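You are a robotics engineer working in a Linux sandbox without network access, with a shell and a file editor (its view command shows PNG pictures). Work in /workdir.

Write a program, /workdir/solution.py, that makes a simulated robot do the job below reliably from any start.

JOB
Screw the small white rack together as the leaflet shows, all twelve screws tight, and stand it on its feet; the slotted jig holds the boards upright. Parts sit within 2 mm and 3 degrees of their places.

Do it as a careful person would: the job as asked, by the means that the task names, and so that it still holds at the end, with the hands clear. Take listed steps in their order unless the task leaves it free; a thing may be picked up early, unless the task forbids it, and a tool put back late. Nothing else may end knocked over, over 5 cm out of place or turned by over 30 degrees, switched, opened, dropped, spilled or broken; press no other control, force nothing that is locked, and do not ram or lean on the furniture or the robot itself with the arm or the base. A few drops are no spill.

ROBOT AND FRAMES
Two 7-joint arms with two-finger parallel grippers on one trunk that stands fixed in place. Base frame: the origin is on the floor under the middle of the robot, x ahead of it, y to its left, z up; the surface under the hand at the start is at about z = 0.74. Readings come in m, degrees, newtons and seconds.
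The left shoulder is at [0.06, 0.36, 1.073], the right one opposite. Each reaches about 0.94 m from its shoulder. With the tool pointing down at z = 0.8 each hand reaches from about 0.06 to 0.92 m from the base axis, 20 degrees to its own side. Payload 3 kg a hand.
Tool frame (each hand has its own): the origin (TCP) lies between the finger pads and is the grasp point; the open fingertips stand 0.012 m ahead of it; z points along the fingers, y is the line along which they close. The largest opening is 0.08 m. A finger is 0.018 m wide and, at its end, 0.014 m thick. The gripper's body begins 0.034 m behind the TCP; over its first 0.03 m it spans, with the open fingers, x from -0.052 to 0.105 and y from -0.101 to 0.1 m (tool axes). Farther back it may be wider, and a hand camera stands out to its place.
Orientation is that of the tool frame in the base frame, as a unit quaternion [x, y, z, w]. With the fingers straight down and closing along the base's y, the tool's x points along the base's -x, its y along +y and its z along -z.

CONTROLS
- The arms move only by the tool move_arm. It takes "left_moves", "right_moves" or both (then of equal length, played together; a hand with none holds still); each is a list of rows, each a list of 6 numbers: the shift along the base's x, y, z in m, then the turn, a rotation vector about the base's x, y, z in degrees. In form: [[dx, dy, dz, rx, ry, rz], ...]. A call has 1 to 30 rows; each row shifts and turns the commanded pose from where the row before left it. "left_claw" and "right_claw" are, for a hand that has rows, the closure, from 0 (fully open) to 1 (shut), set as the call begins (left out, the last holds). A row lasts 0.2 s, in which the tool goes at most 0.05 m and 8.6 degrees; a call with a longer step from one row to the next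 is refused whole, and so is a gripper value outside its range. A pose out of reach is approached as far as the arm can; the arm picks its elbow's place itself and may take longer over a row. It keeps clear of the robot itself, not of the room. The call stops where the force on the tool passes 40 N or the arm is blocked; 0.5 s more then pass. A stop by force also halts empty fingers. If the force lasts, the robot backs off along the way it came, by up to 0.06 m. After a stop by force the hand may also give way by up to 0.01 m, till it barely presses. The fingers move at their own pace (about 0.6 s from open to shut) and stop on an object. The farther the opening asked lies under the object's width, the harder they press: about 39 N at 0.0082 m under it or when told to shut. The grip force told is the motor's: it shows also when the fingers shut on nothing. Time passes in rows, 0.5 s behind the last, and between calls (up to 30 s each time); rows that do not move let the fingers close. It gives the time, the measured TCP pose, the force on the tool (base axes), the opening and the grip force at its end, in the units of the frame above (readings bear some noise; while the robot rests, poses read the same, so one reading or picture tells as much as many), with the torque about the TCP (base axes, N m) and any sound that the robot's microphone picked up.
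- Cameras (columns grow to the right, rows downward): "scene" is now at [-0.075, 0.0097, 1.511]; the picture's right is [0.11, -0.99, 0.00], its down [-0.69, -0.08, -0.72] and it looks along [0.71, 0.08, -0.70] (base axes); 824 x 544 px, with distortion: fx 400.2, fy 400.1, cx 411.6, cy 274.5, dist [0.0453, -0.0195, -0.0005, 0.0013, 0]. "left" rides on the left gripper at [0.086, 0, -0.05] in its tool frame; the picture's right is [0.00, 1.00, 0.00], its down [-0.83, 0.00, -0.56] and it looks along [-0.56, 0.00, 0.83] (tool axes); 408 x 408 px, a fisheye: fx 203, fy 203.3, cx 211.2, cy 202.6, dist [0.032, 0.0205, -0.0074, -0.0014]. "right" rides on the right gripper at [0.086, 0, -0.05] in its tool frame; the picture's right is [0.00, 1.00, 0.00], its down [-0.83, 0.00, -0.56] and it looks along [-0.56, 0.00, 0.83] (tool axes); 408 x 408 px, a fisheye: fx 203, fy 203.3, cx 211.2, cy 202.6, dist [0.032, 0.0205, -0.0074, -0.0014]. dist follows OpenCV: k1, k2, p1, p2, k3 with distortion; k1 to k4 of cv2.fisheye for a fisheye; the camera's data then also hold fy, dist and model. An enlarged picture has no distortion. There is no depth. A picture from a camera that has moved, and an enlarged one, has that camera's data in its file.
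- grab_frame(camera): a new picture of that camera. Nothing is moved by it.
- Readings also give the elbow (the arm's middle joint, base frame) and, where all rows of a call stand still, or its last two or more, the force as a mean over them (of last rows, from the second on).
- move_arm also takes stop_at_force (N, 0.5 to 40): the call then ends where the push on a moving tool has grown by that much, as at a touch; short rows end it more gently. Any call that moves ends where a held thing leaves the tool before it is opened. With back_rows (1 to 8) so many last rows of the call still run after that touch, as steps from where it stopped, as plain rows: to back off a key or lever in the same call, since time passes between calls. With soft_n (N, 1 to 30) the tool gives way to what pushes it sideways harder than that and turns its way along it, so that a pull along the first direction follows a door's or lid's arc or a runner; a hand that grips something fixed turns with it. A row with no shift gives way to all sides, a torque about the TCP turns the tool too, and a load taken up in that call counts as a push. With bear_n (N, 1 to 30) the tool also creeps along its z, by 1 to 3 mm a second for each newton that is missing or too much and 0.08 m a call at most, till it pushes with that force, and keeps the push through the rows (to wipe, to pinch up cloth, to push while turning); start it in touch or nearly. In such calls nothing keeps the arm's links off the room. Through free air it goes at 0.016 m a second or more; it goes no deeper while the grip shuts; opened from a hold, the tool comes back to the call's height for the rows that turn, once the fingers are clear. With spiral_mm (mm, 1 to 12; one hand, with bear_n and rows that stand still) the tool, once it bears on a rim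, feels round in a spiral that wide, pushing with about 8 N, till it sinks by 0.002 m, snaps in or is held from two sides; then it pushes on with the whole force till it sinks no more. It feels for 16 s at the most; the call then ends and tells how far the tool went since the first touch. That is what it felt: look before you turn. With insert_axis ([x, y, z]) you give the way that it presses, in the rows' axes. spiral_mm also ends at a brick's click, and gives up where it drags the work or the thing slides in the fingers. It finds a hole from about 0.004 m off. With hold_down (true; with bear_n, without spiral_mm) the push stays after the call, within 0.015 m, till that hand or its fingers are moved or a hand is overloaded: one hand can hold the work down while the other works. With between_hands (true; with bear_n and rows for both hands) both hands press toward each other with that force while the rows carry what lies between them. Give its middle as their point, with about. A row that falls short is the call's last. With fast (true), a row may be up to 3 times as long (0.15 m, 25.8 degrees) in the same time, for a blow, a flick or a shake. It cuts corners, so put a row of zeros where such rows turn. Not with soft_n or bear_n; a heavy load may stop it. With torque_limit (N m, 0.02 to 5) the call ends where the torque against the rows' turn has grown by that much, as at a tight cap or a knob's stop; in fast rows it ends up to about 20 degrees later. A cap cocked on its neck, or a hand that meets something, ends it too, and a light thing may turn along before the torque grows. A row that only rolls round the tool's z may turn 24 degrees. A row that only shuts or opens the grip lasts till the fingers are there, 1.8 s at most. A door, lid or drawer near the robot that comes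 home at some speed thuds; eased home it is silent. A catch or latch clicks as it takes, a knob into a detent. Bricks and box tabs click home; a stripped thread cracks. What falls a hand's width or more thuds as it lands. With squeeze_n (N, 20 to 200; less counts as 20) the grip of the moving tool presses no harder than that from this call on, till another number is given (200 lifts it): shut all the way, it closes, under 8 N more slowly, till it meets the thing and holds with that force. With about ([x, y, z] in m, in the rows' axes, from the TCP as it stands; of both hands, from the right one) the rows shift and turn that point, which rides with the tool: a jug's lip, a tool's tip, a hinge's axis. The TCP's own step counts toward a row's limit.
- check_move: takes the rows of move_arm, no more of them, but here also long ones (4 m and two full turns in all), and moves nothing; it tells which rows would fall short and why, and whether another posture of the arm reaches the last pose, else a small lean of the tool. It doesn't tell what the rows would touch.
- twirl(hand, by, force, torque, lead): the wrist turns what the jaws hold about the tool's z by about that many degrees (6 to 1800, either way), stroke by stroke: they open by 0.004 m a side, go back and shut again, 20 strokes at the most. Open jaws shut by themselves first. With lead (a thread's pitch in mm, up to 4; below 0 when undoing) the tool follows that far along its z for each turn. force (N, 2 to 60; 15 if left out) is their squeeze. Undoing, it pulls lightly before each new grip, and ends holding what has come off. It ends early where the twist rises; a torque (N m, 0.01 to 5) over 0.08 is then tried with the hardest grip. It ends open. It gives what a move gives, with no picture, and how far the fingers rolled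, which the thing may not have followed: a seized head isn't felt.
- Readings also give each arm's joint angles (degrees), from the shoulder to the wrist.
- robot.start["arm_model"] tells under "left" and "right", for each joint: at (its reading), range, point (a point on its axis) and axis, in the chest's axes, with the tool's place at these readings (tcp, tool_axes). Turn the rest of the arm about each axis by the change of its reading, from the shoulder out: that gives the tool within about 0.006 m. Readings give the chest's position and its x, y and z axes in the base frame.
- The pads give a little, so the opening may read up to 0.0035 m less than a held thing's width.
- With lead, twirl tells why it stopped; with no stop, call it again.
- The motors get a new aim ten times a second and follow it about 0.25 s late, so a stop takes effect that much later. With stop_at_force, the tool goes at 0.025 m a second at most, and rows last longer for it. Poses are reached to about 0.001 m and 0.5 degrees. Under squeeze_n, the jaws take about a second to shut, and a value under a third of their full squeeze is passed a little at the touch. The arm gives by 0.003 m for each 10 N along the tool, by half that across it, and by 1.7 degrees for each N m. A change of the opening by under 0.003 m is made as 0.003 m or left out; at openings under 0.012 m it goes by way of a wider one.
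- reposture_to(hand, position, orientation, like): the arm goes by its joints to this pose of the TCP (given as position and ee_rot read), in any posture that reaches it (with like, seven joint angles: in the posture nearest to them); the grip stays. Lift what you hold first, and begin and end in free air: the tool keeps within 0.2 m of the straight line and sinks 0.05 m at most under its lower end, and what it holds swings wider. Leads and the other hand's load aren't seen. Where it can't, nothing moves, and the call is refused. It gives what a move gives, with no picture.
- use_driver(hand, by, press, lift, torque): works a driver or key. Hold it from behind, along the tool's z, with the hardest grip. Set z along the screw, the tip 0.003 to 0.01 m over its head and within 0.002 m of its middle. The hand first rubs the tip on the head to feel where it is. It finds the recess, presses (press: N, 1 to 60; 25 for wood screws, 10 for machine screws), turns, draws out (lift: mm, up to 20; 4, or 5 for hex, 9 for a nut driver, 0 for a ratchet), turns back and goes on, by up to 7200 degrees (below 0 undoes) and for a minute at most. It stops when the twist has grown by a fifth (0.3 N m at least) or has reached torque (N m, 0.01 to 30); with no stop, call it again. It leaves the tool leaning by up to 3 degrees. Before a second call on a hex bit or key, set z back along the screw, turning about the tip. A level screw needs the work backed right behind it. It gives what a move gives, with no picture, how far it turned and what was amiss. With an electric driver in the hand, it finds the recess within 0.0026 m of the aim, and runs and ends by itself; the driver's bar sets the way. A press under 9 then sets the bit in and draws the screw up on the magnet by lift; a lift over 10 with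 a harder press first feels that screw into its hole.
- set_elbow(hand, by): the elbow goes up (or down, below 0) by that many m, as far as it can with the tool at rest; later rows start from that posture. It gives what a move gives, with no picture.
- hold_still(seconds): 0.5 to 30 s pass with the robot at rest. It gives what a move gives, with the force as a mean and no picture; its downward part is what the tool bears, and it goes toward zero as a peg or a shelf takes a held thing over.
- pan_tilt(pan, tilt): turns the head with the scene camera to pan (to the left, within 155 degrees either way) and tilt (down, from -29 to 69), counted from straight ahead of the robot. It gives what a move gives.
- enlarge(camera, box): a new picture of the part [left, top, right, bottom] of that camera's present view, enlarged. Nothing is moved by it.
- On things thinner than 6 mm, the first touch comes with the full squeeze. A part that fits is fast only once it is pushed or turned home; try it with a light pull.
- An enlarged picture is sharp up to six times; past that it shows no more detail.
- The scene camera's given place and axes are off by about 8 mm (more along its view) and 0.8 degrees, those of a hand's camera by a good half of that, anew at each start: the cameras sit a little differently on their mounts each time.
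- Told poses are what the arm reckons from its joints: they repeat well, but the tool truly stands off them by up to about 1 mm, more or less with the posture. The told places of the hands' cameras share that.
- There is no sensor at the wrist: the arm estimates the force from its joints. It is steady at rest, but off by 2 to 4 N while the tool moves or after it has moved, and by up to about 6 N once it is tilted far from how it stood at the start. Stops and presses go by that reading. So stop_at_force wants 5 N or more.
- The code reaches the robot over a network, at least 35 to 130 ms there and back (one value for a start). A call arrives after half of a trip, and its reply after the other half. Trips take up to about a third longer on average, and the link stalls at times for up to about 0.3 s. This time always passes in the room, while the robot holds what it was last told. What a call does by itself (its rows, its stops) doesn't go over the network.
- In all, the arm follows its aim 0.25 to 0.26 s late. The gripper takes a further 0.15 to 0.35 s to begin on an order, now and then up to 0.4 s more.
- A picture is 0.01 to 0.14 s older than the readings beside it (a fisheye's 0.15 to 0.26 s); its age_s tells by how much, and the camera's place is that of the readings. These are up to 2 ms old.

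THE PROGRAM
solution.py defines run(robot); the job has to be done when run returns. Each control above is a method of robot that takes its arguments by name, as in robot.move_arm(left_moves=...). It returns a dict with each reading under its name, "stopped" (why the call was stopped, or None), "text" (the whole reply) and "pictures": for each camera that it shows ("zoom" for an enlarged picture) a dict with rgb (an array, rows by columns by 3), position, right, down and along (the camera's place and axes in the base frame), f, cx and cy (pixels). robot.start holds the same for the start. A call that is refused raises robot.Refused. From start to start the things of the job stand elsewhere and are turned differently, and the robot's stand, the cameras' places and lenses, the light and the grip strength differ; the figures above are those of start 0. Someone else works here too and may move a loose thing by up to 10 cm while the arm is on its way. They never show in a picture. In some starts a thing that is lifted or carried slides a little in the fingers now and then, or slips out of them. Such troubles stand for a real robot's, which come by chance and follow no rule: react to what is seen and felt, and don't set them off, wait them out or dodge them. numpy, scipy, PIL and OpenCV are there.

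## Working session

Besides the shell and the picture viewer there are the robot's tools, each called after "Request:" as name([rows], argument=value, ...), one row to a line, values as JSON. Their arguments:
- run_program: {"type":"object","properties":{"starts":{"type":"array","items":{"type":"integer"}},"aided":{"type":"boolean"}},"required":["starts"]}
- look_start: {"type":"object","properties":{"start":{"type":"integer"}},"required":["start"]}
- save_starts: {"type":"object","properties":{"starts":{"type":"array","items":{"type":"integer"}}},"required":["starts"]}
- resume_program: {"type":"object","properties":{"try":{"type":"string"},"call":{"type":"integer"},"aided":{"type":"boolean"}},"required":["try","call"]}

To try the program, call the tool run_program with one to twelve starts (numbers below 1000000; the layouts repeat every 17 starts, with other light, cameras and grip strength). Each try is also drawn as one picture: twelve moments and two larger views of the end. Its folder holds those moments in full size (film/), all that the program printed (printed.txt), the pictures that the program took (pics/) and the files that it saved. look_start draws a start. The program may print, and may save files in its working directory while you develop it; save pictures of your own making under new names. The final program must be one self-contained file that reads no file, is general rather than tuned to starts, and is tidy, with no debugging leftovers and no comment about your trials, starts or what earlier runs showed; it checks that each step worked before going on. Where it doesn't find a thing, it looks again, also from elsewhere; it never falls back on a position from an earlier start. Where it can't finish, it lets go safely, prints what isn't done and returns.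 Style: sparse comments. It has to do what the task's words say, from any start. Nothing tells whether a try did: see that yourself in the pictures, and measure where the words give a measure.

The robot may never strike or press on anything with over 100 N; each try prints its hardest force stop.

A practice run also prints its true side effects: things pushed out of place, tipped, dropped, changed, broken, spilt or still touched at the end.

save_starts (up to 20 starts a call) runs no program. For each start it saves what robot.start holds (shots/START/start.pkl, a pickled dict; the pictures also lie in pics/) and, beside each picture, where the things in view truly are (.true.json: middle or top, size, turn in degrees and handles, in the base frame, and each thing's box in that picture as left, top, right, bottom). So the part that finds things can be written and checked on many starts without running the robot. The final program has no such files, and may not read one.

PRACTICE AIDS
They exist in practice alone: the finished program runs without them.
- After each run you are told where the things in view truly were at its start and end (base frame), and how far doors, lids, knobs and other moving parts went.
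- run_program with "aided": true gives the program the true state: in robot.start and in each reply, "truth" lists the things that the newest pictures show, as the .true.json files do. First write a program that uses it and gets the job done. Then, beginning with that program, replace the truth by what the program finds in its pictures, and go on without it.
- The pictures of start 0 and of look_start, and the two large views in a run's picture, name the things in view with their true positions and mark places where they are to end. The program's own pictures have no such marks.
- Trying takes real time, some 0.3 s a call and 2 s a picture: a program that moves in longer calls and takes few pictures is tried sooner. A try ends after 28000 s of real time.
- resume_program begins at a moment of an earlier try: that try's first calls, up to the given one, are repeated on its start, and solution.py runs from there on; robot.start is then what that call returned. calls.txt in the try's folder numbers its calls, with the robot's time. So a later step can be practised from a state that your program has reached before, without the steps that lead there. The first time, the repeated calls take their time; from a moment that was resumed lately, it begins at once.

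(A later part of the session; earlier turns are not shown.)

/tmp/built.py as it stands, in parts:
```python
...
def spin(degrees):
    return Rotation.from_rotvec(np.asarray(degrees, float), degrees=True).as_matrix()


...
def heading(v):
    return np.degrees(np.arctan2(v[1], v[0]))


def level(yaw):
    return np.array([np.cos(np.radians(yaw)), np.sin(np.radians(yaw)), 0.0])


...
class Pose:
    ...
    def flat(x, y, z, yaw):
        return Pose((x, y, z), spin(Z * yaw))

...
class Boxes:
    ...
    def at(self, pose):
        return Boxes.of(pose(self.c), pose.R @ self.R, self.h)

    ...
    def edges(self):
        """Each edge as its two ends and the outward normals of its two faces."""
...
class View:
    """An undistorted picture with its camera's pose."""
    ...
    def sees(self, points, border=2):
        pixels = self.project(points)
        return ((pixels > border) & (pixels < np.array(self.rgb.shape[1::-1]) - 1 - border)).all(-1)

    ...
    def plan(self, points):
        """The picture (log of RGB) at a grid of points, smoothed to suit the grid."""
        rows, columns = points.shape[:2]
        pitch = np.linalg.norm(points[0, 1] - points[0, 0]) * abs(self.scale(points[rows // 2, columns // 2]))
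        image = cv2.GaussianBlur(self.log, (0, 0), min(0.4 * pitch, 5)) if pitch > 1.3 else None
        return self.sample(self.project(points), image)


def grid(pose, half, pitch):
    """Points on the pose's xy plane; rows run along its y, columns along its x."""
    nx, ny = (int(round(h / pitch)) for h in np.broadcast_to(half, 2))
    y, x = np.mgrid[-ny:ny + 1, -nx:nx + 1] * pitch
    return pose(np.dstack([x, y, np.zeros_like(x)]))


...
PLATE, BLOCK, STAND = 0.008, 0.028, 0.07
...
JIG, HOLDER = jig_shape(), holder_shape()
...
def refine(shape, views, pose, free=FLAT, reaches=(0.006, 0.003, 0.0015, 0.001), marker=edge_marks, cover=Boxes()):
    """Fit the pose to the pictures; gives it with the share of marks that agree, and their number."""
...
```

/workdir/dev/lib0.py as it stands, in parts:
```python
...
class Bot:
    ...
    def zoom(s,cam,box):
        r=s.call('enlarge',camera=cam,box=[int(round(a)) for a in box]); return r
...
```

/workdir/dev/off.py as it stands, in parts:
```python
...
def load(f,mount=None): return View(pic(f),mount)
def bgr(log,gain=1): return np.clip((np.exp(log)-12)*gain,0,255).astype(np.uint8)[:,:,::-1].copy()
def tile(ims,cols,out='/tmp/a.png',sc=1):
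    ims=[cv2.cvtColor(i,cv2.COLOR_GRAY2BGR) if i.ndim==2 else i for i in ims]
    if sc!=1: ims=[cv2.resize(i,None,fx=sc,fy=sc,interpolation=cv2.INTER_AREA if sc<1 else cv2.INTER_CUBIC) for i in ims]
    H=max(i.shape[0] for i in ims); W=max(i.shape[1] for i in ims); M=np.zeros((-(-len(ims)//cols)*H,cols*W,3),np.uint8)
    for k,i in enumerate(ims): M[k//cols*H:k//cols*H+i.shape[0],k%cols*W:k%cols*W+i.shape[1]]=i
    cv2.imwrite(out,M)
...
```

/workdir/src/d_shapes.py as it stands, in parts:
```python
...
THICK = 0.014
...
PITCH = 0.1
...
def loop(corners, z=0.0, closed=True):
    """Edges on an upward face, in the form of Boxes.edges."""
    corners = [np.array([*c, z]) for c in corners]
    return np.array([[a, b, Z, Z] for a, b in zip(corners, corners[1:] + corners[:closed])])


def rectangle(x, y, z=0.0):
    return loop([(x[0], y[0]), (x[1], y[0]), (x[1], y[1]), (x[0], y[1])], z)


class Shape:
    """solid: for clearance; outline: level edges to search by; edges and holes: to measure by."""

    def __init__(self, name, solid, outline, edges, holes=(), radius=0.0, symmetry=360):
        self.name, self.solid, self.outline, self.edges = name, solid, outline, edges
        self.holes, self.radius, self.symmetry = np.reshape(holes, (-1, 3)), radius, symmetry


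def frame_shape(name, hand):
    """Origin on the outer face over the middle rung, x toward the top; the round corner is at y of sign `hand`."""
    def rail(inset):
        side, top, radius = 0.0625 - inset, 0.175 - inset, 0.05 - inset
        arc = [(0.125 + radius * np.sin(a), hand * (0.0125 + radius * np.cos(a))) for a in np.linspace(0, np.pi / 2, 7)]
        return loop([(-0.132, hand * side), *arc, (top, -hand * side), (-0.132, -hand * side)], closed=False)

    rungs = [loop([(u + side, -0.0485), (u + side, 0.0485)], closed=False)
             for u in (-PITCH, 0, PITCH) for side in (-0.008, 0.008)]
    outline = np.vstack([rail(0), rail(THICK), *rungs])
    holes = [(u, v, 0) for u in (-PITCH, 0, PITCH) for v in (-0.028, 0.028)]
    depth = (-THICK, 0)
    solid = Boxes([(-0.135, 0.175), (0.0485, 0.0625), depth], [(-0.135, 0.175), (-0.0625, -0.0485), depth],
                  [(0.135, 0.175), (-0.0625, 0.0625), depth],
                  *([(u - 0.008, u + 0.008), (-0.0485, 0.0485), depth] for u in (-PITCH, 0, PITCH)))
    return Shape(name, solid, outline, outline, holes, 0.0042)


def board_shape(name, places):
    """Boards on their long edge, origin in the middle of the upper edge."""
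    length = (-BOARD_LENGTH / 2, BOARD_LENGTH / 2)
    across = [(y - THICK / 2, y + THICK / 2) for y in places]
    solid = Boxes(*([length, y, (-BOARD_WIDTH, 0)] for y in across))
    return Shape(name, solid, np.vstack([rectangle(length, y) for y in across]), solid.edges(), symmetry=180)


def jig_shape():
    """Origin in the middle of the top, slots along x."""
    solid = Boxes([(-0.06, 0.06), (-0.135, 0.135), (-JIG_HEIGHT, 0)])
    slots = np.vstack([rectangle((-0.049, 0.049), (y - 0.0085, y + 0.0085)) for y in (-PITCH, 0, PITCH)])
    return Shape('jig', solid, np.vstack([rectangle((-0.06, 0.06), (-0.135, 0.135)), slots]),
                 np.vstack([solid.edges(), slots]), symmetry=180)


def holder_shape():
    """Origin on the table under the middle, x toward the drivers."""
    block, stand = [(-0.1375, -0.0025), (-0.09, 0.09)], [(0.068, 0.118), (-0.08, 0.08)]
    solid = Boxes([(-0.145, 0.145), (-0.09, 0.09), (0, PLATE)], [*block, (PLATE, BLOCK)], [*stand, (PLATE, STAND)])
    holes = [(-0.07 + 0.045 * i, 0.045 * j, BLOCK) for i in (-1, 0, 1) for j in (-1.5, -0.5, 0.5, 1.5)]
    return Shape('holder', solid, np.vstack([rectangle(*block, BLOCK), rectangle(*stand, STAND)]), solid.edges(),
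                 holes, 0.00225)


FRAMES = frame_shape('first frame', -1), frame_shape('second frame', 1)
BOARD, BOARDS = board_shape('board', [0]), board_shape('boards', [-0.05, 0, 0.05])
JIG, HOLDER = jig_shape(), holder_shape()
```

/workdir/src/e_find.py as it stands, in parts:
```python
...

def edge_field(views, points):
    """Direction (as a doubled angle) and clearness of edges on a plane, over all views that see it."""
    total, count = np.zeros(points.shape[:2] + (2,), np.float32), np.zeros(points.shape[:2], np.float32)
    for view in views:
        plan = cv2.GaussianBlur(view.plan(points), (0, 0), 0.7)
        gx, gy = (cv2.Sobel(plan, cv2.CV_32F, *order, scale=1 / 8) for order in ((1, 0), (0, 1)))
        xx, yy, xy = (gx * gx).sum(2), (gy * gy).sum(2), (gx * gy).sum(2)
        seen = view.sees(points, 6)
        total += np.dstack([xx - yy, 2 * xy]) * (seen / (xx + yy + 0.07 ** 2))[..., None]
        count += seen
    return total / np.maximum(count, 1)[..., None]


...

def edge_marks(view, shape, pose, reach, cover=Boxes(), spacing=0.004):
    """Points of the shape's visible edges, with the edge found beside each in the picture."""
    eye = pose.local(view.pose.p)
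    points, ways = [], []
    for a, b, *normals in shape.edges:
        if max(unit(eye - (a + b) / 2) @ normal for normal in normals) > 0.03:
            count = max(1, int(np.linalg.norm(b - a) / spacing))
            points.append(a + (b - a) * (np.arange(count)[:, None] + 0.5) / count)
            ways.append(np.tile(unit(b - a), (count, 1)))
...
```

View /tmp/a.png

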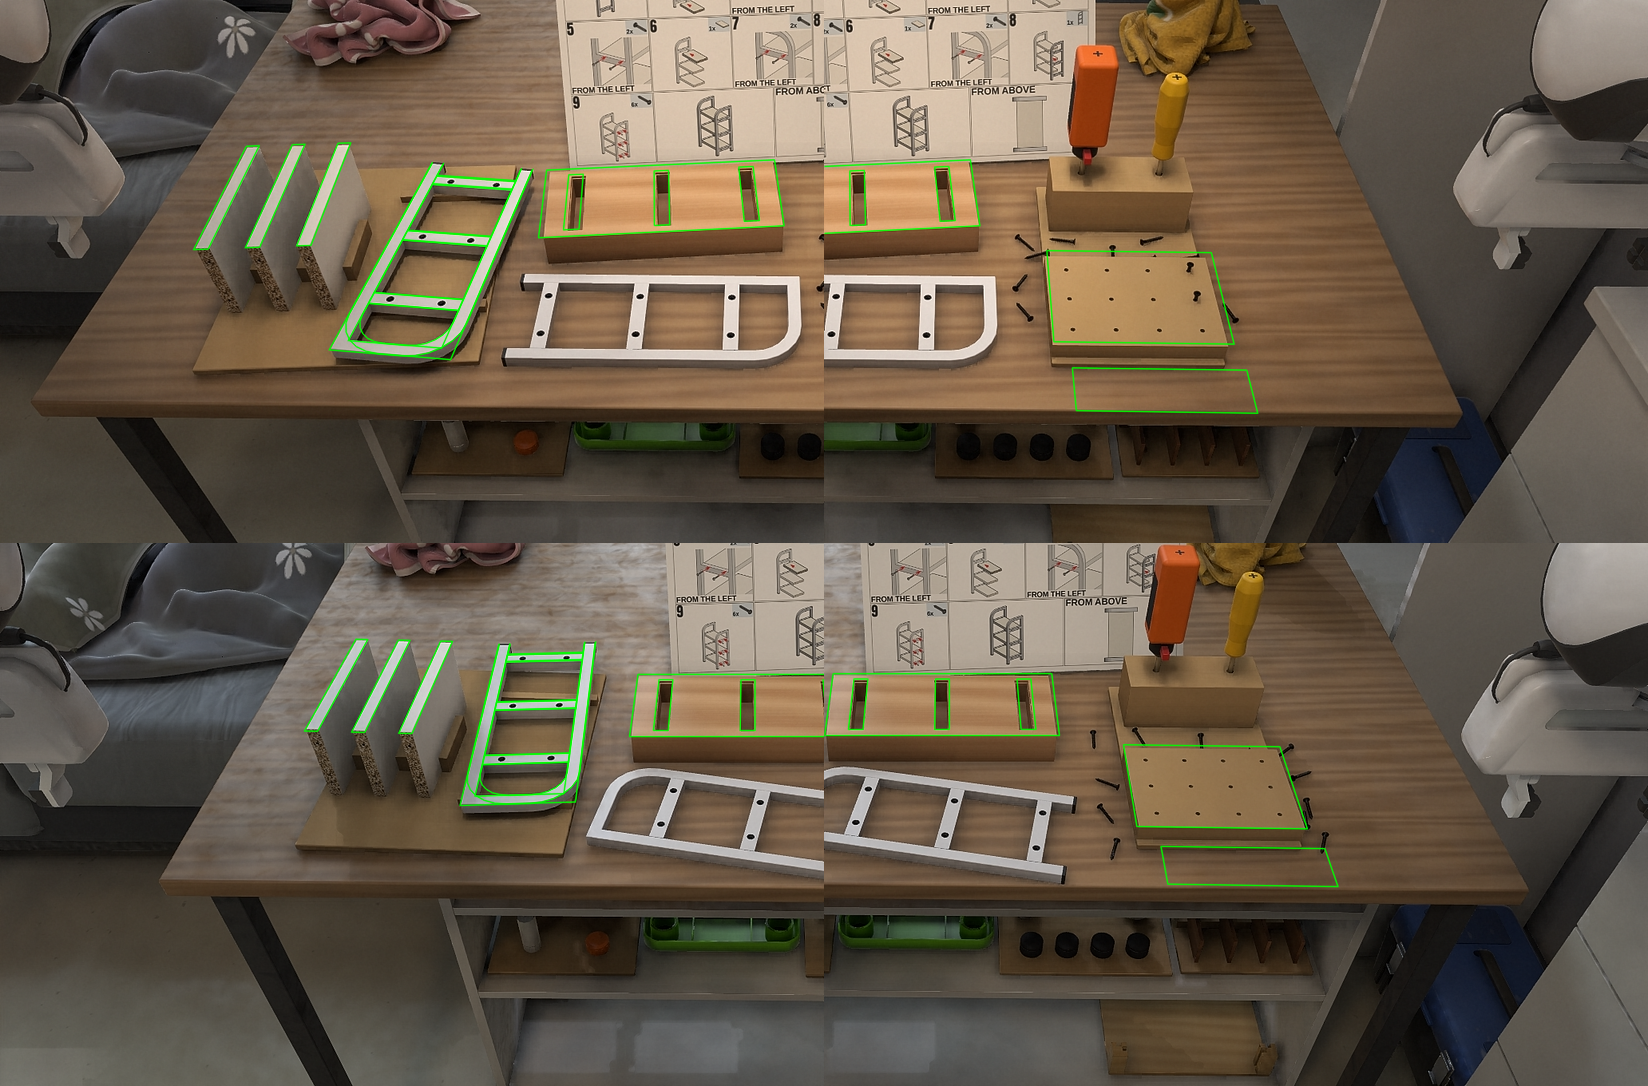

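```bash
cd /workdir; cat > /tmp/t.py <<'E'
exec(open('/workdir/dev/off.py').read())
def ruler(im,res,every):
    H,W=im.shape[:2]; cy,cx=H//2,W//2
    for k in range(-100,101):
        x=int(round(cx+k*every/res)); y=int(round(cy+k*every/res))
        if k%2==0:
            cv2.putText(im,'%g'%round(k*every*1000,1),(x-8,12),0,.35,(0,255,255)); cv2.putText(im,'%g'%round(k*every*1000,1),(2,y+4),0,.35,(0,255,255))
        for m in range(-100,101): cv2.circle(im,(x,int(round(cy+m*every/res))),0,(0,255,0))
    return im
log=pickle.load(open('runs/011_start0/log.pkl','rb')); v=View(log[1][1])
p=Pose((.73,-.2,.74))
p,s,n=refine(HOLDER,[v],p,reaches=(.02,.004,.002),marker=hole_marks); print(p.p,p.yaw,s,n)
tile([ruler(bgr(v.plan(grid(p+Z*z,(.17,.12),.0005)),1.3),.0005,.01) for z in(0.0,PLATE,BLOCK,STAND)],2)
E
python /tmp/t.py
```

```text
[ 0.7263 -0.1982  0.74  ] -0.29745751819411953 1.0 24
```

View /tmp/a.png

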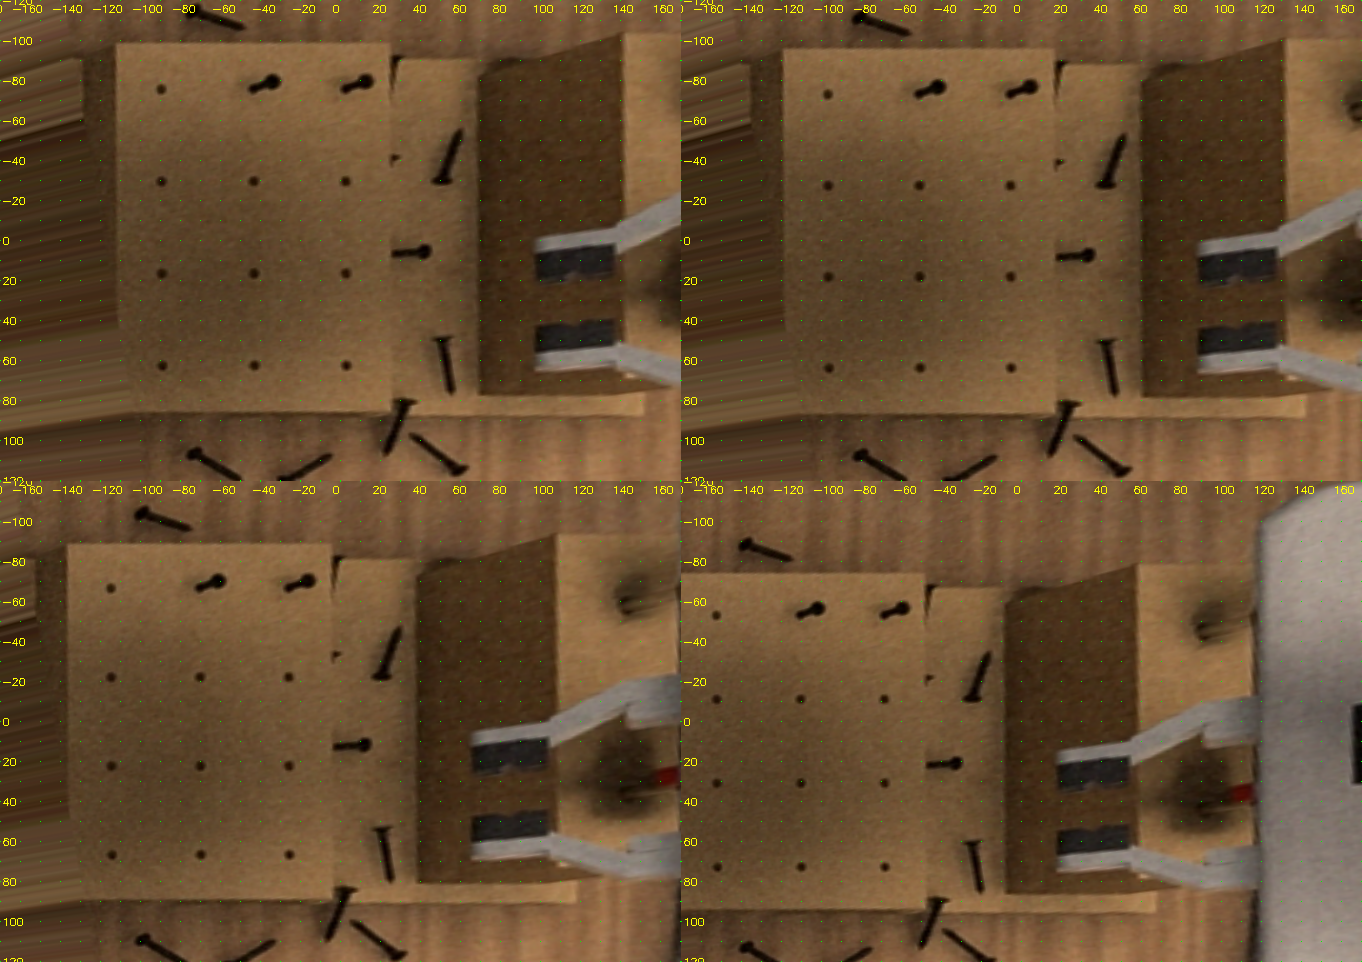

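```bash
cd /workdir && python - <<'E'
import re
p='src/d_shapes.py'; s=open(p).read()
s=s.replace('''    """solid: for clearance; outline: level edges to search by; edges and holes: to measure by."""

    def __init__(self, name, solid, outline, edges, holes=(), radius=0.0, symmetry=360):
        self.name, self.solid, self.outline, self.edges = name, solid, outline, edges
        self.holes, self.radius, self.symmetry = np.reshape(holes, (-1, 3)), radius, symmetry
''','''    """solid: for clearance; outline and stripes (light or dark): to search by; edges and holes: to measure by."""

    def __init__(self, name, solid, outline, edges, stripes=None, holes=(), radius=0.0, symmetry=360):
        self.name, self.solid, self.outline, self.edges = name, solid, outline, edges
        self.holes, self.radius, self.symmetry = np.reshape(holes, (-1, 3)), radius, symmetry
        self.cues = [('edge', outline[:, :2])] + [(kind, lines[:, :2]) for kind, lines in (stripes or {}).items()]
        if len(holes):
            self.cues.append(('spot', np.stack([self.holes, self.holes + X * 1e-3], 1)))
''')
s=s.replace('''    rungs = [loop([(u + side, -0.0485), (u + side, 0.0485)], closed=False)
             for u in (-PITCH, 0, PITCH) for side in (-0.008, 0.008)]
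    outline = np.vstack([rail(0), rail(THICK), *rungs])
''','''    rungs = [line((u + side, -0.0485), (u + side, 0.0485)) for u in (-PITCH, 0, PITCH) for side in (-0.008, 0.008)]
    outline = np.vstack([rail(0), rail(THICK), *rungs])
''')
s=s.replace("return Shape(name, solid, outline, outline, holes, 0.0042)","return Shape(name, solid, outline, outline, {'light': rail(THICK / 2)}, holes, 0.0042)")
s=s.replace('''def rectangle(''','''def line(a, b):
    return loop([a, b], closed=False)


def rectangle(''')
s=s.replace('''    return Shape(name, solid, np.vstack([rectangle(length, y) for y in across]), solid.edges(), symmetry=180)''','''    tops = np.vstack([line((length[0], y), (length[1], y)) for y in places])
    return Shape(name, solid, np.vstack([rectangle(length, y) for y in across]), solid.edges(), {'light': tops},
                 symmetry=180)''')
s=s.replace('''np.vstack([solid.edges(), slots]), symmetry=180)''','''np.vstack([solid.edges(), slots]), {'dark': shade}, symmetry=180)''')
s=s.replace('''    return Shape('jig',''','''    shade = np.vstack([line((-0.045, y), (0.045, y)) for y in (-PITCH, 0, PITCH)])
    return Shape('jig',''')
s=s.replace("(0.068, 0.118)","(0.061, 0.125)").replace("                 holes, 0.00225)","                 None, holes, 0.00225)")
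open(p,'w').write(s)
p='src/e_find.py'; s=open(p).read()
a=s.index('def edge_field'); b=s.index('def edge_marks')
s=s[:a]+'''def cue_map(kind, views, points):
    """How clearly each point of a plane shows an edge (as a doubled angle), a light or dark stripe, or a spot."""
    pitch = np.linalg.norm(points[0, 1] - points[0, 0])
    total, count = np.zeros(points.shape[:2] + (2,), np.float32), np.zeros(points.shape[:2], np.float32)
    for view in views:
        plan, seen = view.plan(points), view.sees(points, 6)
        if kind == 'edge':
            plan = cv2.GaussianBlur(plan, (0, 0), 0.7)
            gx, gy = (cv2.Sobel(plan, cv2.CV_32F, *order, scale=1 / 8) for order in ((1, 0), (0, 1)))
            xx, yy, xy = (gx * gx).sum(2), (gy * gy).sum(2), (gx * gy).sum(2)
            total += np.dstack([xx - yy, 2 * xy]) * (seen / (xx + yy + 0.07 ** 2))[..., None]
        else:
            window = np.ones((2 * int((0.007 if kind == 'spot' else 0.017) / pitch) + 1,) * 2, np.uint8)
            if kind == 'light':
                relief = cv2.morphologyEx(plan[..., 2], cv2.MORPH_TOPHAT, window)
            else:
                relief = cv2.morphologyEx(plan.mean(2), cv2.MORPH_BLACKHAT, window)
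            total[..., 0] += np.minimum(relief / 0.4, 1) * seen
        count += seen
    return total / np.maximum(count, 1)[..., None]


def stencil(kind, lines, side):
    """The pattern that lines (in pixels from the middle) leave on a cue map, less its surroundings."""
    image = np.zeros((2 * side + 1, 2 * side + 1, 2), np.float32)
    for a, b in lines:
        length = np.linalg.norm(b - a)
        x, y = np.round(np.linspace(a, b, 1 + int(2 * length))[:, :2] + side).astype(int).T
        value = -level(2 * heading(b - a)) if kind == 'edge' else X
        np.add.at(image, (y, x), value[:2] * length / len(x))
    blur = 3.5 if kind in ('edge', 'spot') else 7
    return cv2.GaussianBlur(image, (0, 0), 0.8) - 0.8 * cv2.GaussianBlur(image, (0, 0), blur)


def search(shape, views, centre, half, yaws=None, pitch=0.0025, count=1):
    """The best flat poses, with their scores, of a shape whose origin is near `centre`, at that height."""
    side = int(np.linalg.norm(shape.outline[:, :2, :2], axis=2).max() / pitch) + 12
    layers = []
    for kind, lines in shape.cues:
        weight = pitch / np.linalg.norm(lines[:, 1] - lines[:, 0], axis=1).sum() / len(shape.cues)
        for z in np.unique(lines[:, 0, 2]):
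            points = grid(Pose(centre + Z * z), np.add(half, side * pitch), pitch)
            layers.append((kind, lines[lines[:, 0, 2] == z] / pitch, cue_map(kind, views, points) * weight))
    best = turns = None
    for yaw in np.arange(0, shape.symmetry, 2.5) if yaws is None else yaws:
        score = sum(cv2.matchTemplate(np.float32(cues), stencil(kind, lines @ spin(Z * yaw).T, side), cv2.TM_CCORR)
                    for kind, lines, cues in layers)
        if best is None:
            best, turns = score, np.full(score.shape, float(yaw))
        turns[score > best] = yaw
        best = np.maximum(best, score)
    found = []
    for _ in range(count):
        row, column = np.unravel_index(best.argmax(), best.shape)
        x, y = centre[:2] + (np.array([column, row]) - (np.array(best.shape[::-1]) - 1) / 2) * pitch
        found.append((Pose.flat(x, y, centre[2], turns[row, column]), float(best[row, column])))
        cv2.circle(best, (int(column), int(row)), int(0.06 / pitch), -1, -1)
    return found


'''+s[b:]
open(p,'w').write(s)
E
cat > /tmp/t.py <<'E'
exec(open('/workdir/dev/off.py').read())
for s in range(17,26):
    V=[load(f) for f in sorted(glob.glob(f'runs/012_start{s}/pics/*zoom.png'))]
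    o=[]; t=time.time()
    for sh,z in((FRAMES[0],.76),(FRAMES[1],.766),(BOARDS,.843),(JIG,.78),(HOLDER,.74)):
        F=search(sh,V,np.array([.75,.05,z]),(.25,.6),count=3)
        p,sc=F[0]
        o.append('%.3f %.3f %4.0f %.2f/%.2f/%.2f'%(*p.p[:2],p.yaw,sc,F[1][1],F[2][1]))
    print(s,' | '.join(o),'%.1fs'%(time.time()-t))
E
python /tmp/t.py
```

```text
17 0.765 0.345  172 0.54/0.51/0.37 | 0.757 0.340  172 0.55/0.42/0.37 | 0.743 0.500    2 0.54/0.36/0.33 | 0.810 0.103    5 0.53/0.38/0.36 | 0.590 -0.193  180 0.41/0.38/0.33 18.2s
18 0.698 0.270   -3 0.52/0.44/0.37 | 0.690 0.268   -3 0.50/0.39/0.36 | 0.715 0.415  175 0.51/0.38/0.32 | 0.757 0.033    0 0.49/0.38/0.36 | 0.568 -0.275  180 0.29/0.27/0.26 19.1s
19 0.690 0.108  -90 0.58/0.54/0.42 | 0.770 0.350   -8 0.57/0.52/0.40 | 0.802 0.497  172 0.57/0.38/0.36 | 0.853 0.092    2 0.58/0.40/0.38 | 0.780 -0.213    0 0.50/0.42/0.27 17.8s
20 0.645 -0.025  -90 0.59/0.47/0.38 | 0.637 -0.025  -90 0.55/0.51/0.38 | 0.730 0.365    0 0.56/0.35/0.34 | 0.802 -0.033    0 0.56/0.46/0.37 | 0.733 -0.348    0 0.49/0.43/0.29 17.3s
21 0.700 0.033  -90 0.56/0.48/0.37 | 0.695 0.033  -90 0.54/0.54/0.39 | 0.810 0.435  178 0.56/0.36/0.34 | 0.858 0.040    2 0.57/0.44/0.39 | 0.797 -0.293    0 0.48/0.45/0.34 17.2s
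22 0.672 0.075  -90 0.56/0.54/0.38 | 0.745 0.312   -3 0.59/0.49/0.38 | 0.767 0.465  178 0.57/0.40/0.35 | 0.833 0.048    5 0.54/0.38/0.33 | 0.757 -0.240    0 0.40/0.36/0.26 17.4s
23 0.688 0.065  -90 0.58/0.43/0.36 | 0.682 0.065  -90 0.55/0.50/0.38 | 0.800 0.470    2 0.57/0.38/0.36 | 0.875 0.048    5 0.57/0.44/0.41 | 0.800 -0.255    0 0.48/0.46/0.28 18.4s
24 0.902 0.268 -178 0.56/0.53/0.42 | 0.893 0.265 -178 0.58/0.46/0.41 | 0.835 0.412  178 0.55/0.36/0.34 | 0.877 0.010    0 0.55/0.40/0.34 | 0.815 -0.288    0 0.35/0.35/0.29 16.8s
25 0.630 -0.033   88 0.56/0.55/0.39 | 0.713 0.225    0 0.58/0.51/0.38 | 0.725 0.378    0 0.54/0.35/0.33 | 0.800 0.005    5 0.56/0.40/0.37 | 0.733 -0.300    0 0.49/0.46/0.32 16.9s
```

```bash
cd /workdir && python - <<'E'
p='src/e_find.py'; s=open(p).read()
s=s.replace("def search(shape, views, centre, half, yaws=None, pitch=0.0025, count=1):","def search(shape, views, centre, half, yaws, pitch=0.002, count=1):")
s=s.replace("    for yaw in np.arange(0, shape.symmetry, 2.5) if yaws is None else yaws:\n","    for yaw in yaws:\n")
s=s.replace('''def edge_marks''','''def locate(shape, views, centre, half, turn=90):
    """A coarse search, then a fine one at the likeliest places; gives the best pose and its score."""
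    rough = search(shape, views, centre, half, np.arange(-turn, turn, 4.0), 0.004, 4)
    flips = (0, 180) if shape.symmetry == 360 and turn >= 90 else (0,)
    fine = [search(shape, views, pose.p, (0.01, 0.01), [pose.yaw + flip + d for flip in flips for d in (-3, -1, 1, 3)])[0]
            for pose, _ in rough]
    if DEBUG: print(shape.name, [round(f[1], 2) for f in fine])
    return max(fine, key=lambda found: found[1])


def edge_marks''',1)
open(p,'w').write(s)
E
cat > /tmp/t.py <<'E'
exec(open('/workdir/dev/off.py').read()); DEBUG=1
for s in range(17,26):
    V=[load(f) for f in sorted(glob.glob(f'runs/012_start{s}/pics/*zoom.png'))]
    o=[]; t=time.time()
    import io,contextlib
    for sh,z,turn in((FRAMES[0],.754,90),(FRAMES[1],.772,90),(BOARDS,.843,90),(JIG,.78,90),(HOLDER,.74,30)):
        f=io.StringIO()
        with contextlib.redirect_stdout(f): p,sc=locate(sh,V,np.array([.75,.05,z]),(.25,.6),turn)
        o.append('%.3f %.3f %4.0f %s'%(*p.p[:2],p.yaw,sorted(eval(f.getvalue().split('[')[1].split(']')[0]))[::-1][:2]))
    print(s,' | '.join(o),'%.1fs'%(time.time()-t))
E
python /tmp/t.py
```

```text
17 0.770 0.346  173 [0.54, 0.54] | 0.752 0.338  173 [0.54, 0.36] | 0.744 0.500    3 [0.53, 0.38] | 0.810 0.102    5 [0.48, 0.35] | 0.728 -0.192   -1 [0.36, 0.23] 4.6s
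18 0.704 0.272   -3 [0.53, 0.48] | 0.684 0.266   -3 [0.43, 0.34] | 0.716 0.416   -3 [0.51, 0.39] | 0.756 0.032   -1 [0.44, 0.36] | 0.708 -0.274    1 [0.25, 0.19] 4.5s
19 0.698 0.108  -91 [0.57, 0.53] | 0.764 0.346   -7 [0.58, 0.46] | 0.802 0.498   -7 [0.57, 0.41] | 0.852 0.092    3 [0.55, 0.37] | 0.780 -0.212   -1 [0.5, 0.24] 4.5s
20 0.650 -0.024  -91 [0.58, 0.43] | 0.704 0.204   -1 [0.56, 0.54] | 0.730 0.364   -1 [0.54, 0.38] | 0.804 -0.034   -1 [0.54, 0.42] | 0.732 -0.348   -1 [0.49, 0.22] 4.3s
21 0.708 0.032  -89 [0.56, 0.42] | 0.780 0.278   -3 [0.55, 0.52] | 0.810 0.436   -3 [0.56, 0.39] | 0.858 0.040    3 [0.54, 0.41] | 0.796 -0.290    1 [0.53, 0.23] 4.5s
22 0.678 0.076  -91 [0.58, 0.55] | 0.738 0.310   -3 [0.54, 0.43] | 0.768 0.464   -3 [0.55, 0.42] | 0.832 0.048    3 [0.5, 0.34] | 0.758 -0.240   -1 [0.35, 0.19] 4.4s
23 0.694 0.066  -91 [0.58, 0.42] | 0.788 0.310    3 [0.56, 0.52] | 0.798 0.470    3 [0.57, 0.39] | 0.876 0.048    3 [0.54, 0.41] | 0.800 -0.254   -1 [0.49, 0.24] 4.5s
24 0.708 -0.000   79 [0.55, 0.54] | 0.886 0.262 -177 [0.53, 0.4] | 0.832 0.414   -3 [0.54, 0.39] | 0.876 0.010    1 [0.51, 0.39] | 0.814 -0.290   -1 [0.34, 0.19] 4.5s
25 0.636 -0.034   87 [0.57, 0.54] | 0.706 0.224   -1 [0.56, 0.41] | 0.726 0.378   -1 [0.52, 0.37] | 0.800 0.006    5 [0.53, 0.38] | 0.732 -0.298    1 [0.47, 0.23] 4.7s
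```

```bash
cd /workdir && cat > /tmp/t.py <<'E'
exec(open('/workdir/dev/off.py').read())
ims=[]
for s in (18,22):
    for f in sorted(glob.glob(f'runs/012_start{s}/pics/*zoom.png')): ims.append(cv2.imread(f))
tile(ims,2,sc=.8)
for s in range(17,26):
    v=load(sorted(glob.glob(f'runs/012_start{s}/pics/*zoom.png'))[1]); L=v.log
    rg=cv2.blur(L[...,0]-L[...,1],(15,15)); y,x=np.unravel_index(rg[:250].argmax(),rg[:250].shape)
    print(s,v.rgb[y,x],rg[y,x],np.percentile(rg[:350],[50,90,98]), np.median(v.rgb[330:400,:300].reshape(-1,3),0))
E
python /tmp/t.py
```

```text
17 [140  52   9] 0.8503971 [0.1231 0.2896 0.3721] [145. 108.  77.]
18 [152  59  13] 0.85418653 [0.2349 0.301  0.3895] [157. 118.  86.]
19 [107  42   7] 0.75564677 [0.1385 0.1953 0.2748] [98. 81. 60.]
20 [129  51  13] 0.7984591 [0.1916 0.2553 0.3762] [125.  99.  81.]
21 [123  44   8] 0.8150588 [0.2282 0.2677 0.3467] [97. 75. 59.]
22 [166  60  13] 0.9142395 [0.2184 0.3382 0.435 ] [186. 135.  96.]
23 [150  61  14] 0.8064596 [0.1958 0.2463 0.3302] [82. 76. 61.]
24 [128  51  10] 0.81375223 [0.1952 0.2546 0.3311] [65. 53. 34.]
25 [182  71  13] 0.8598996 [0.2184 0.2976 0.4037] [190. 146. 104.]
```

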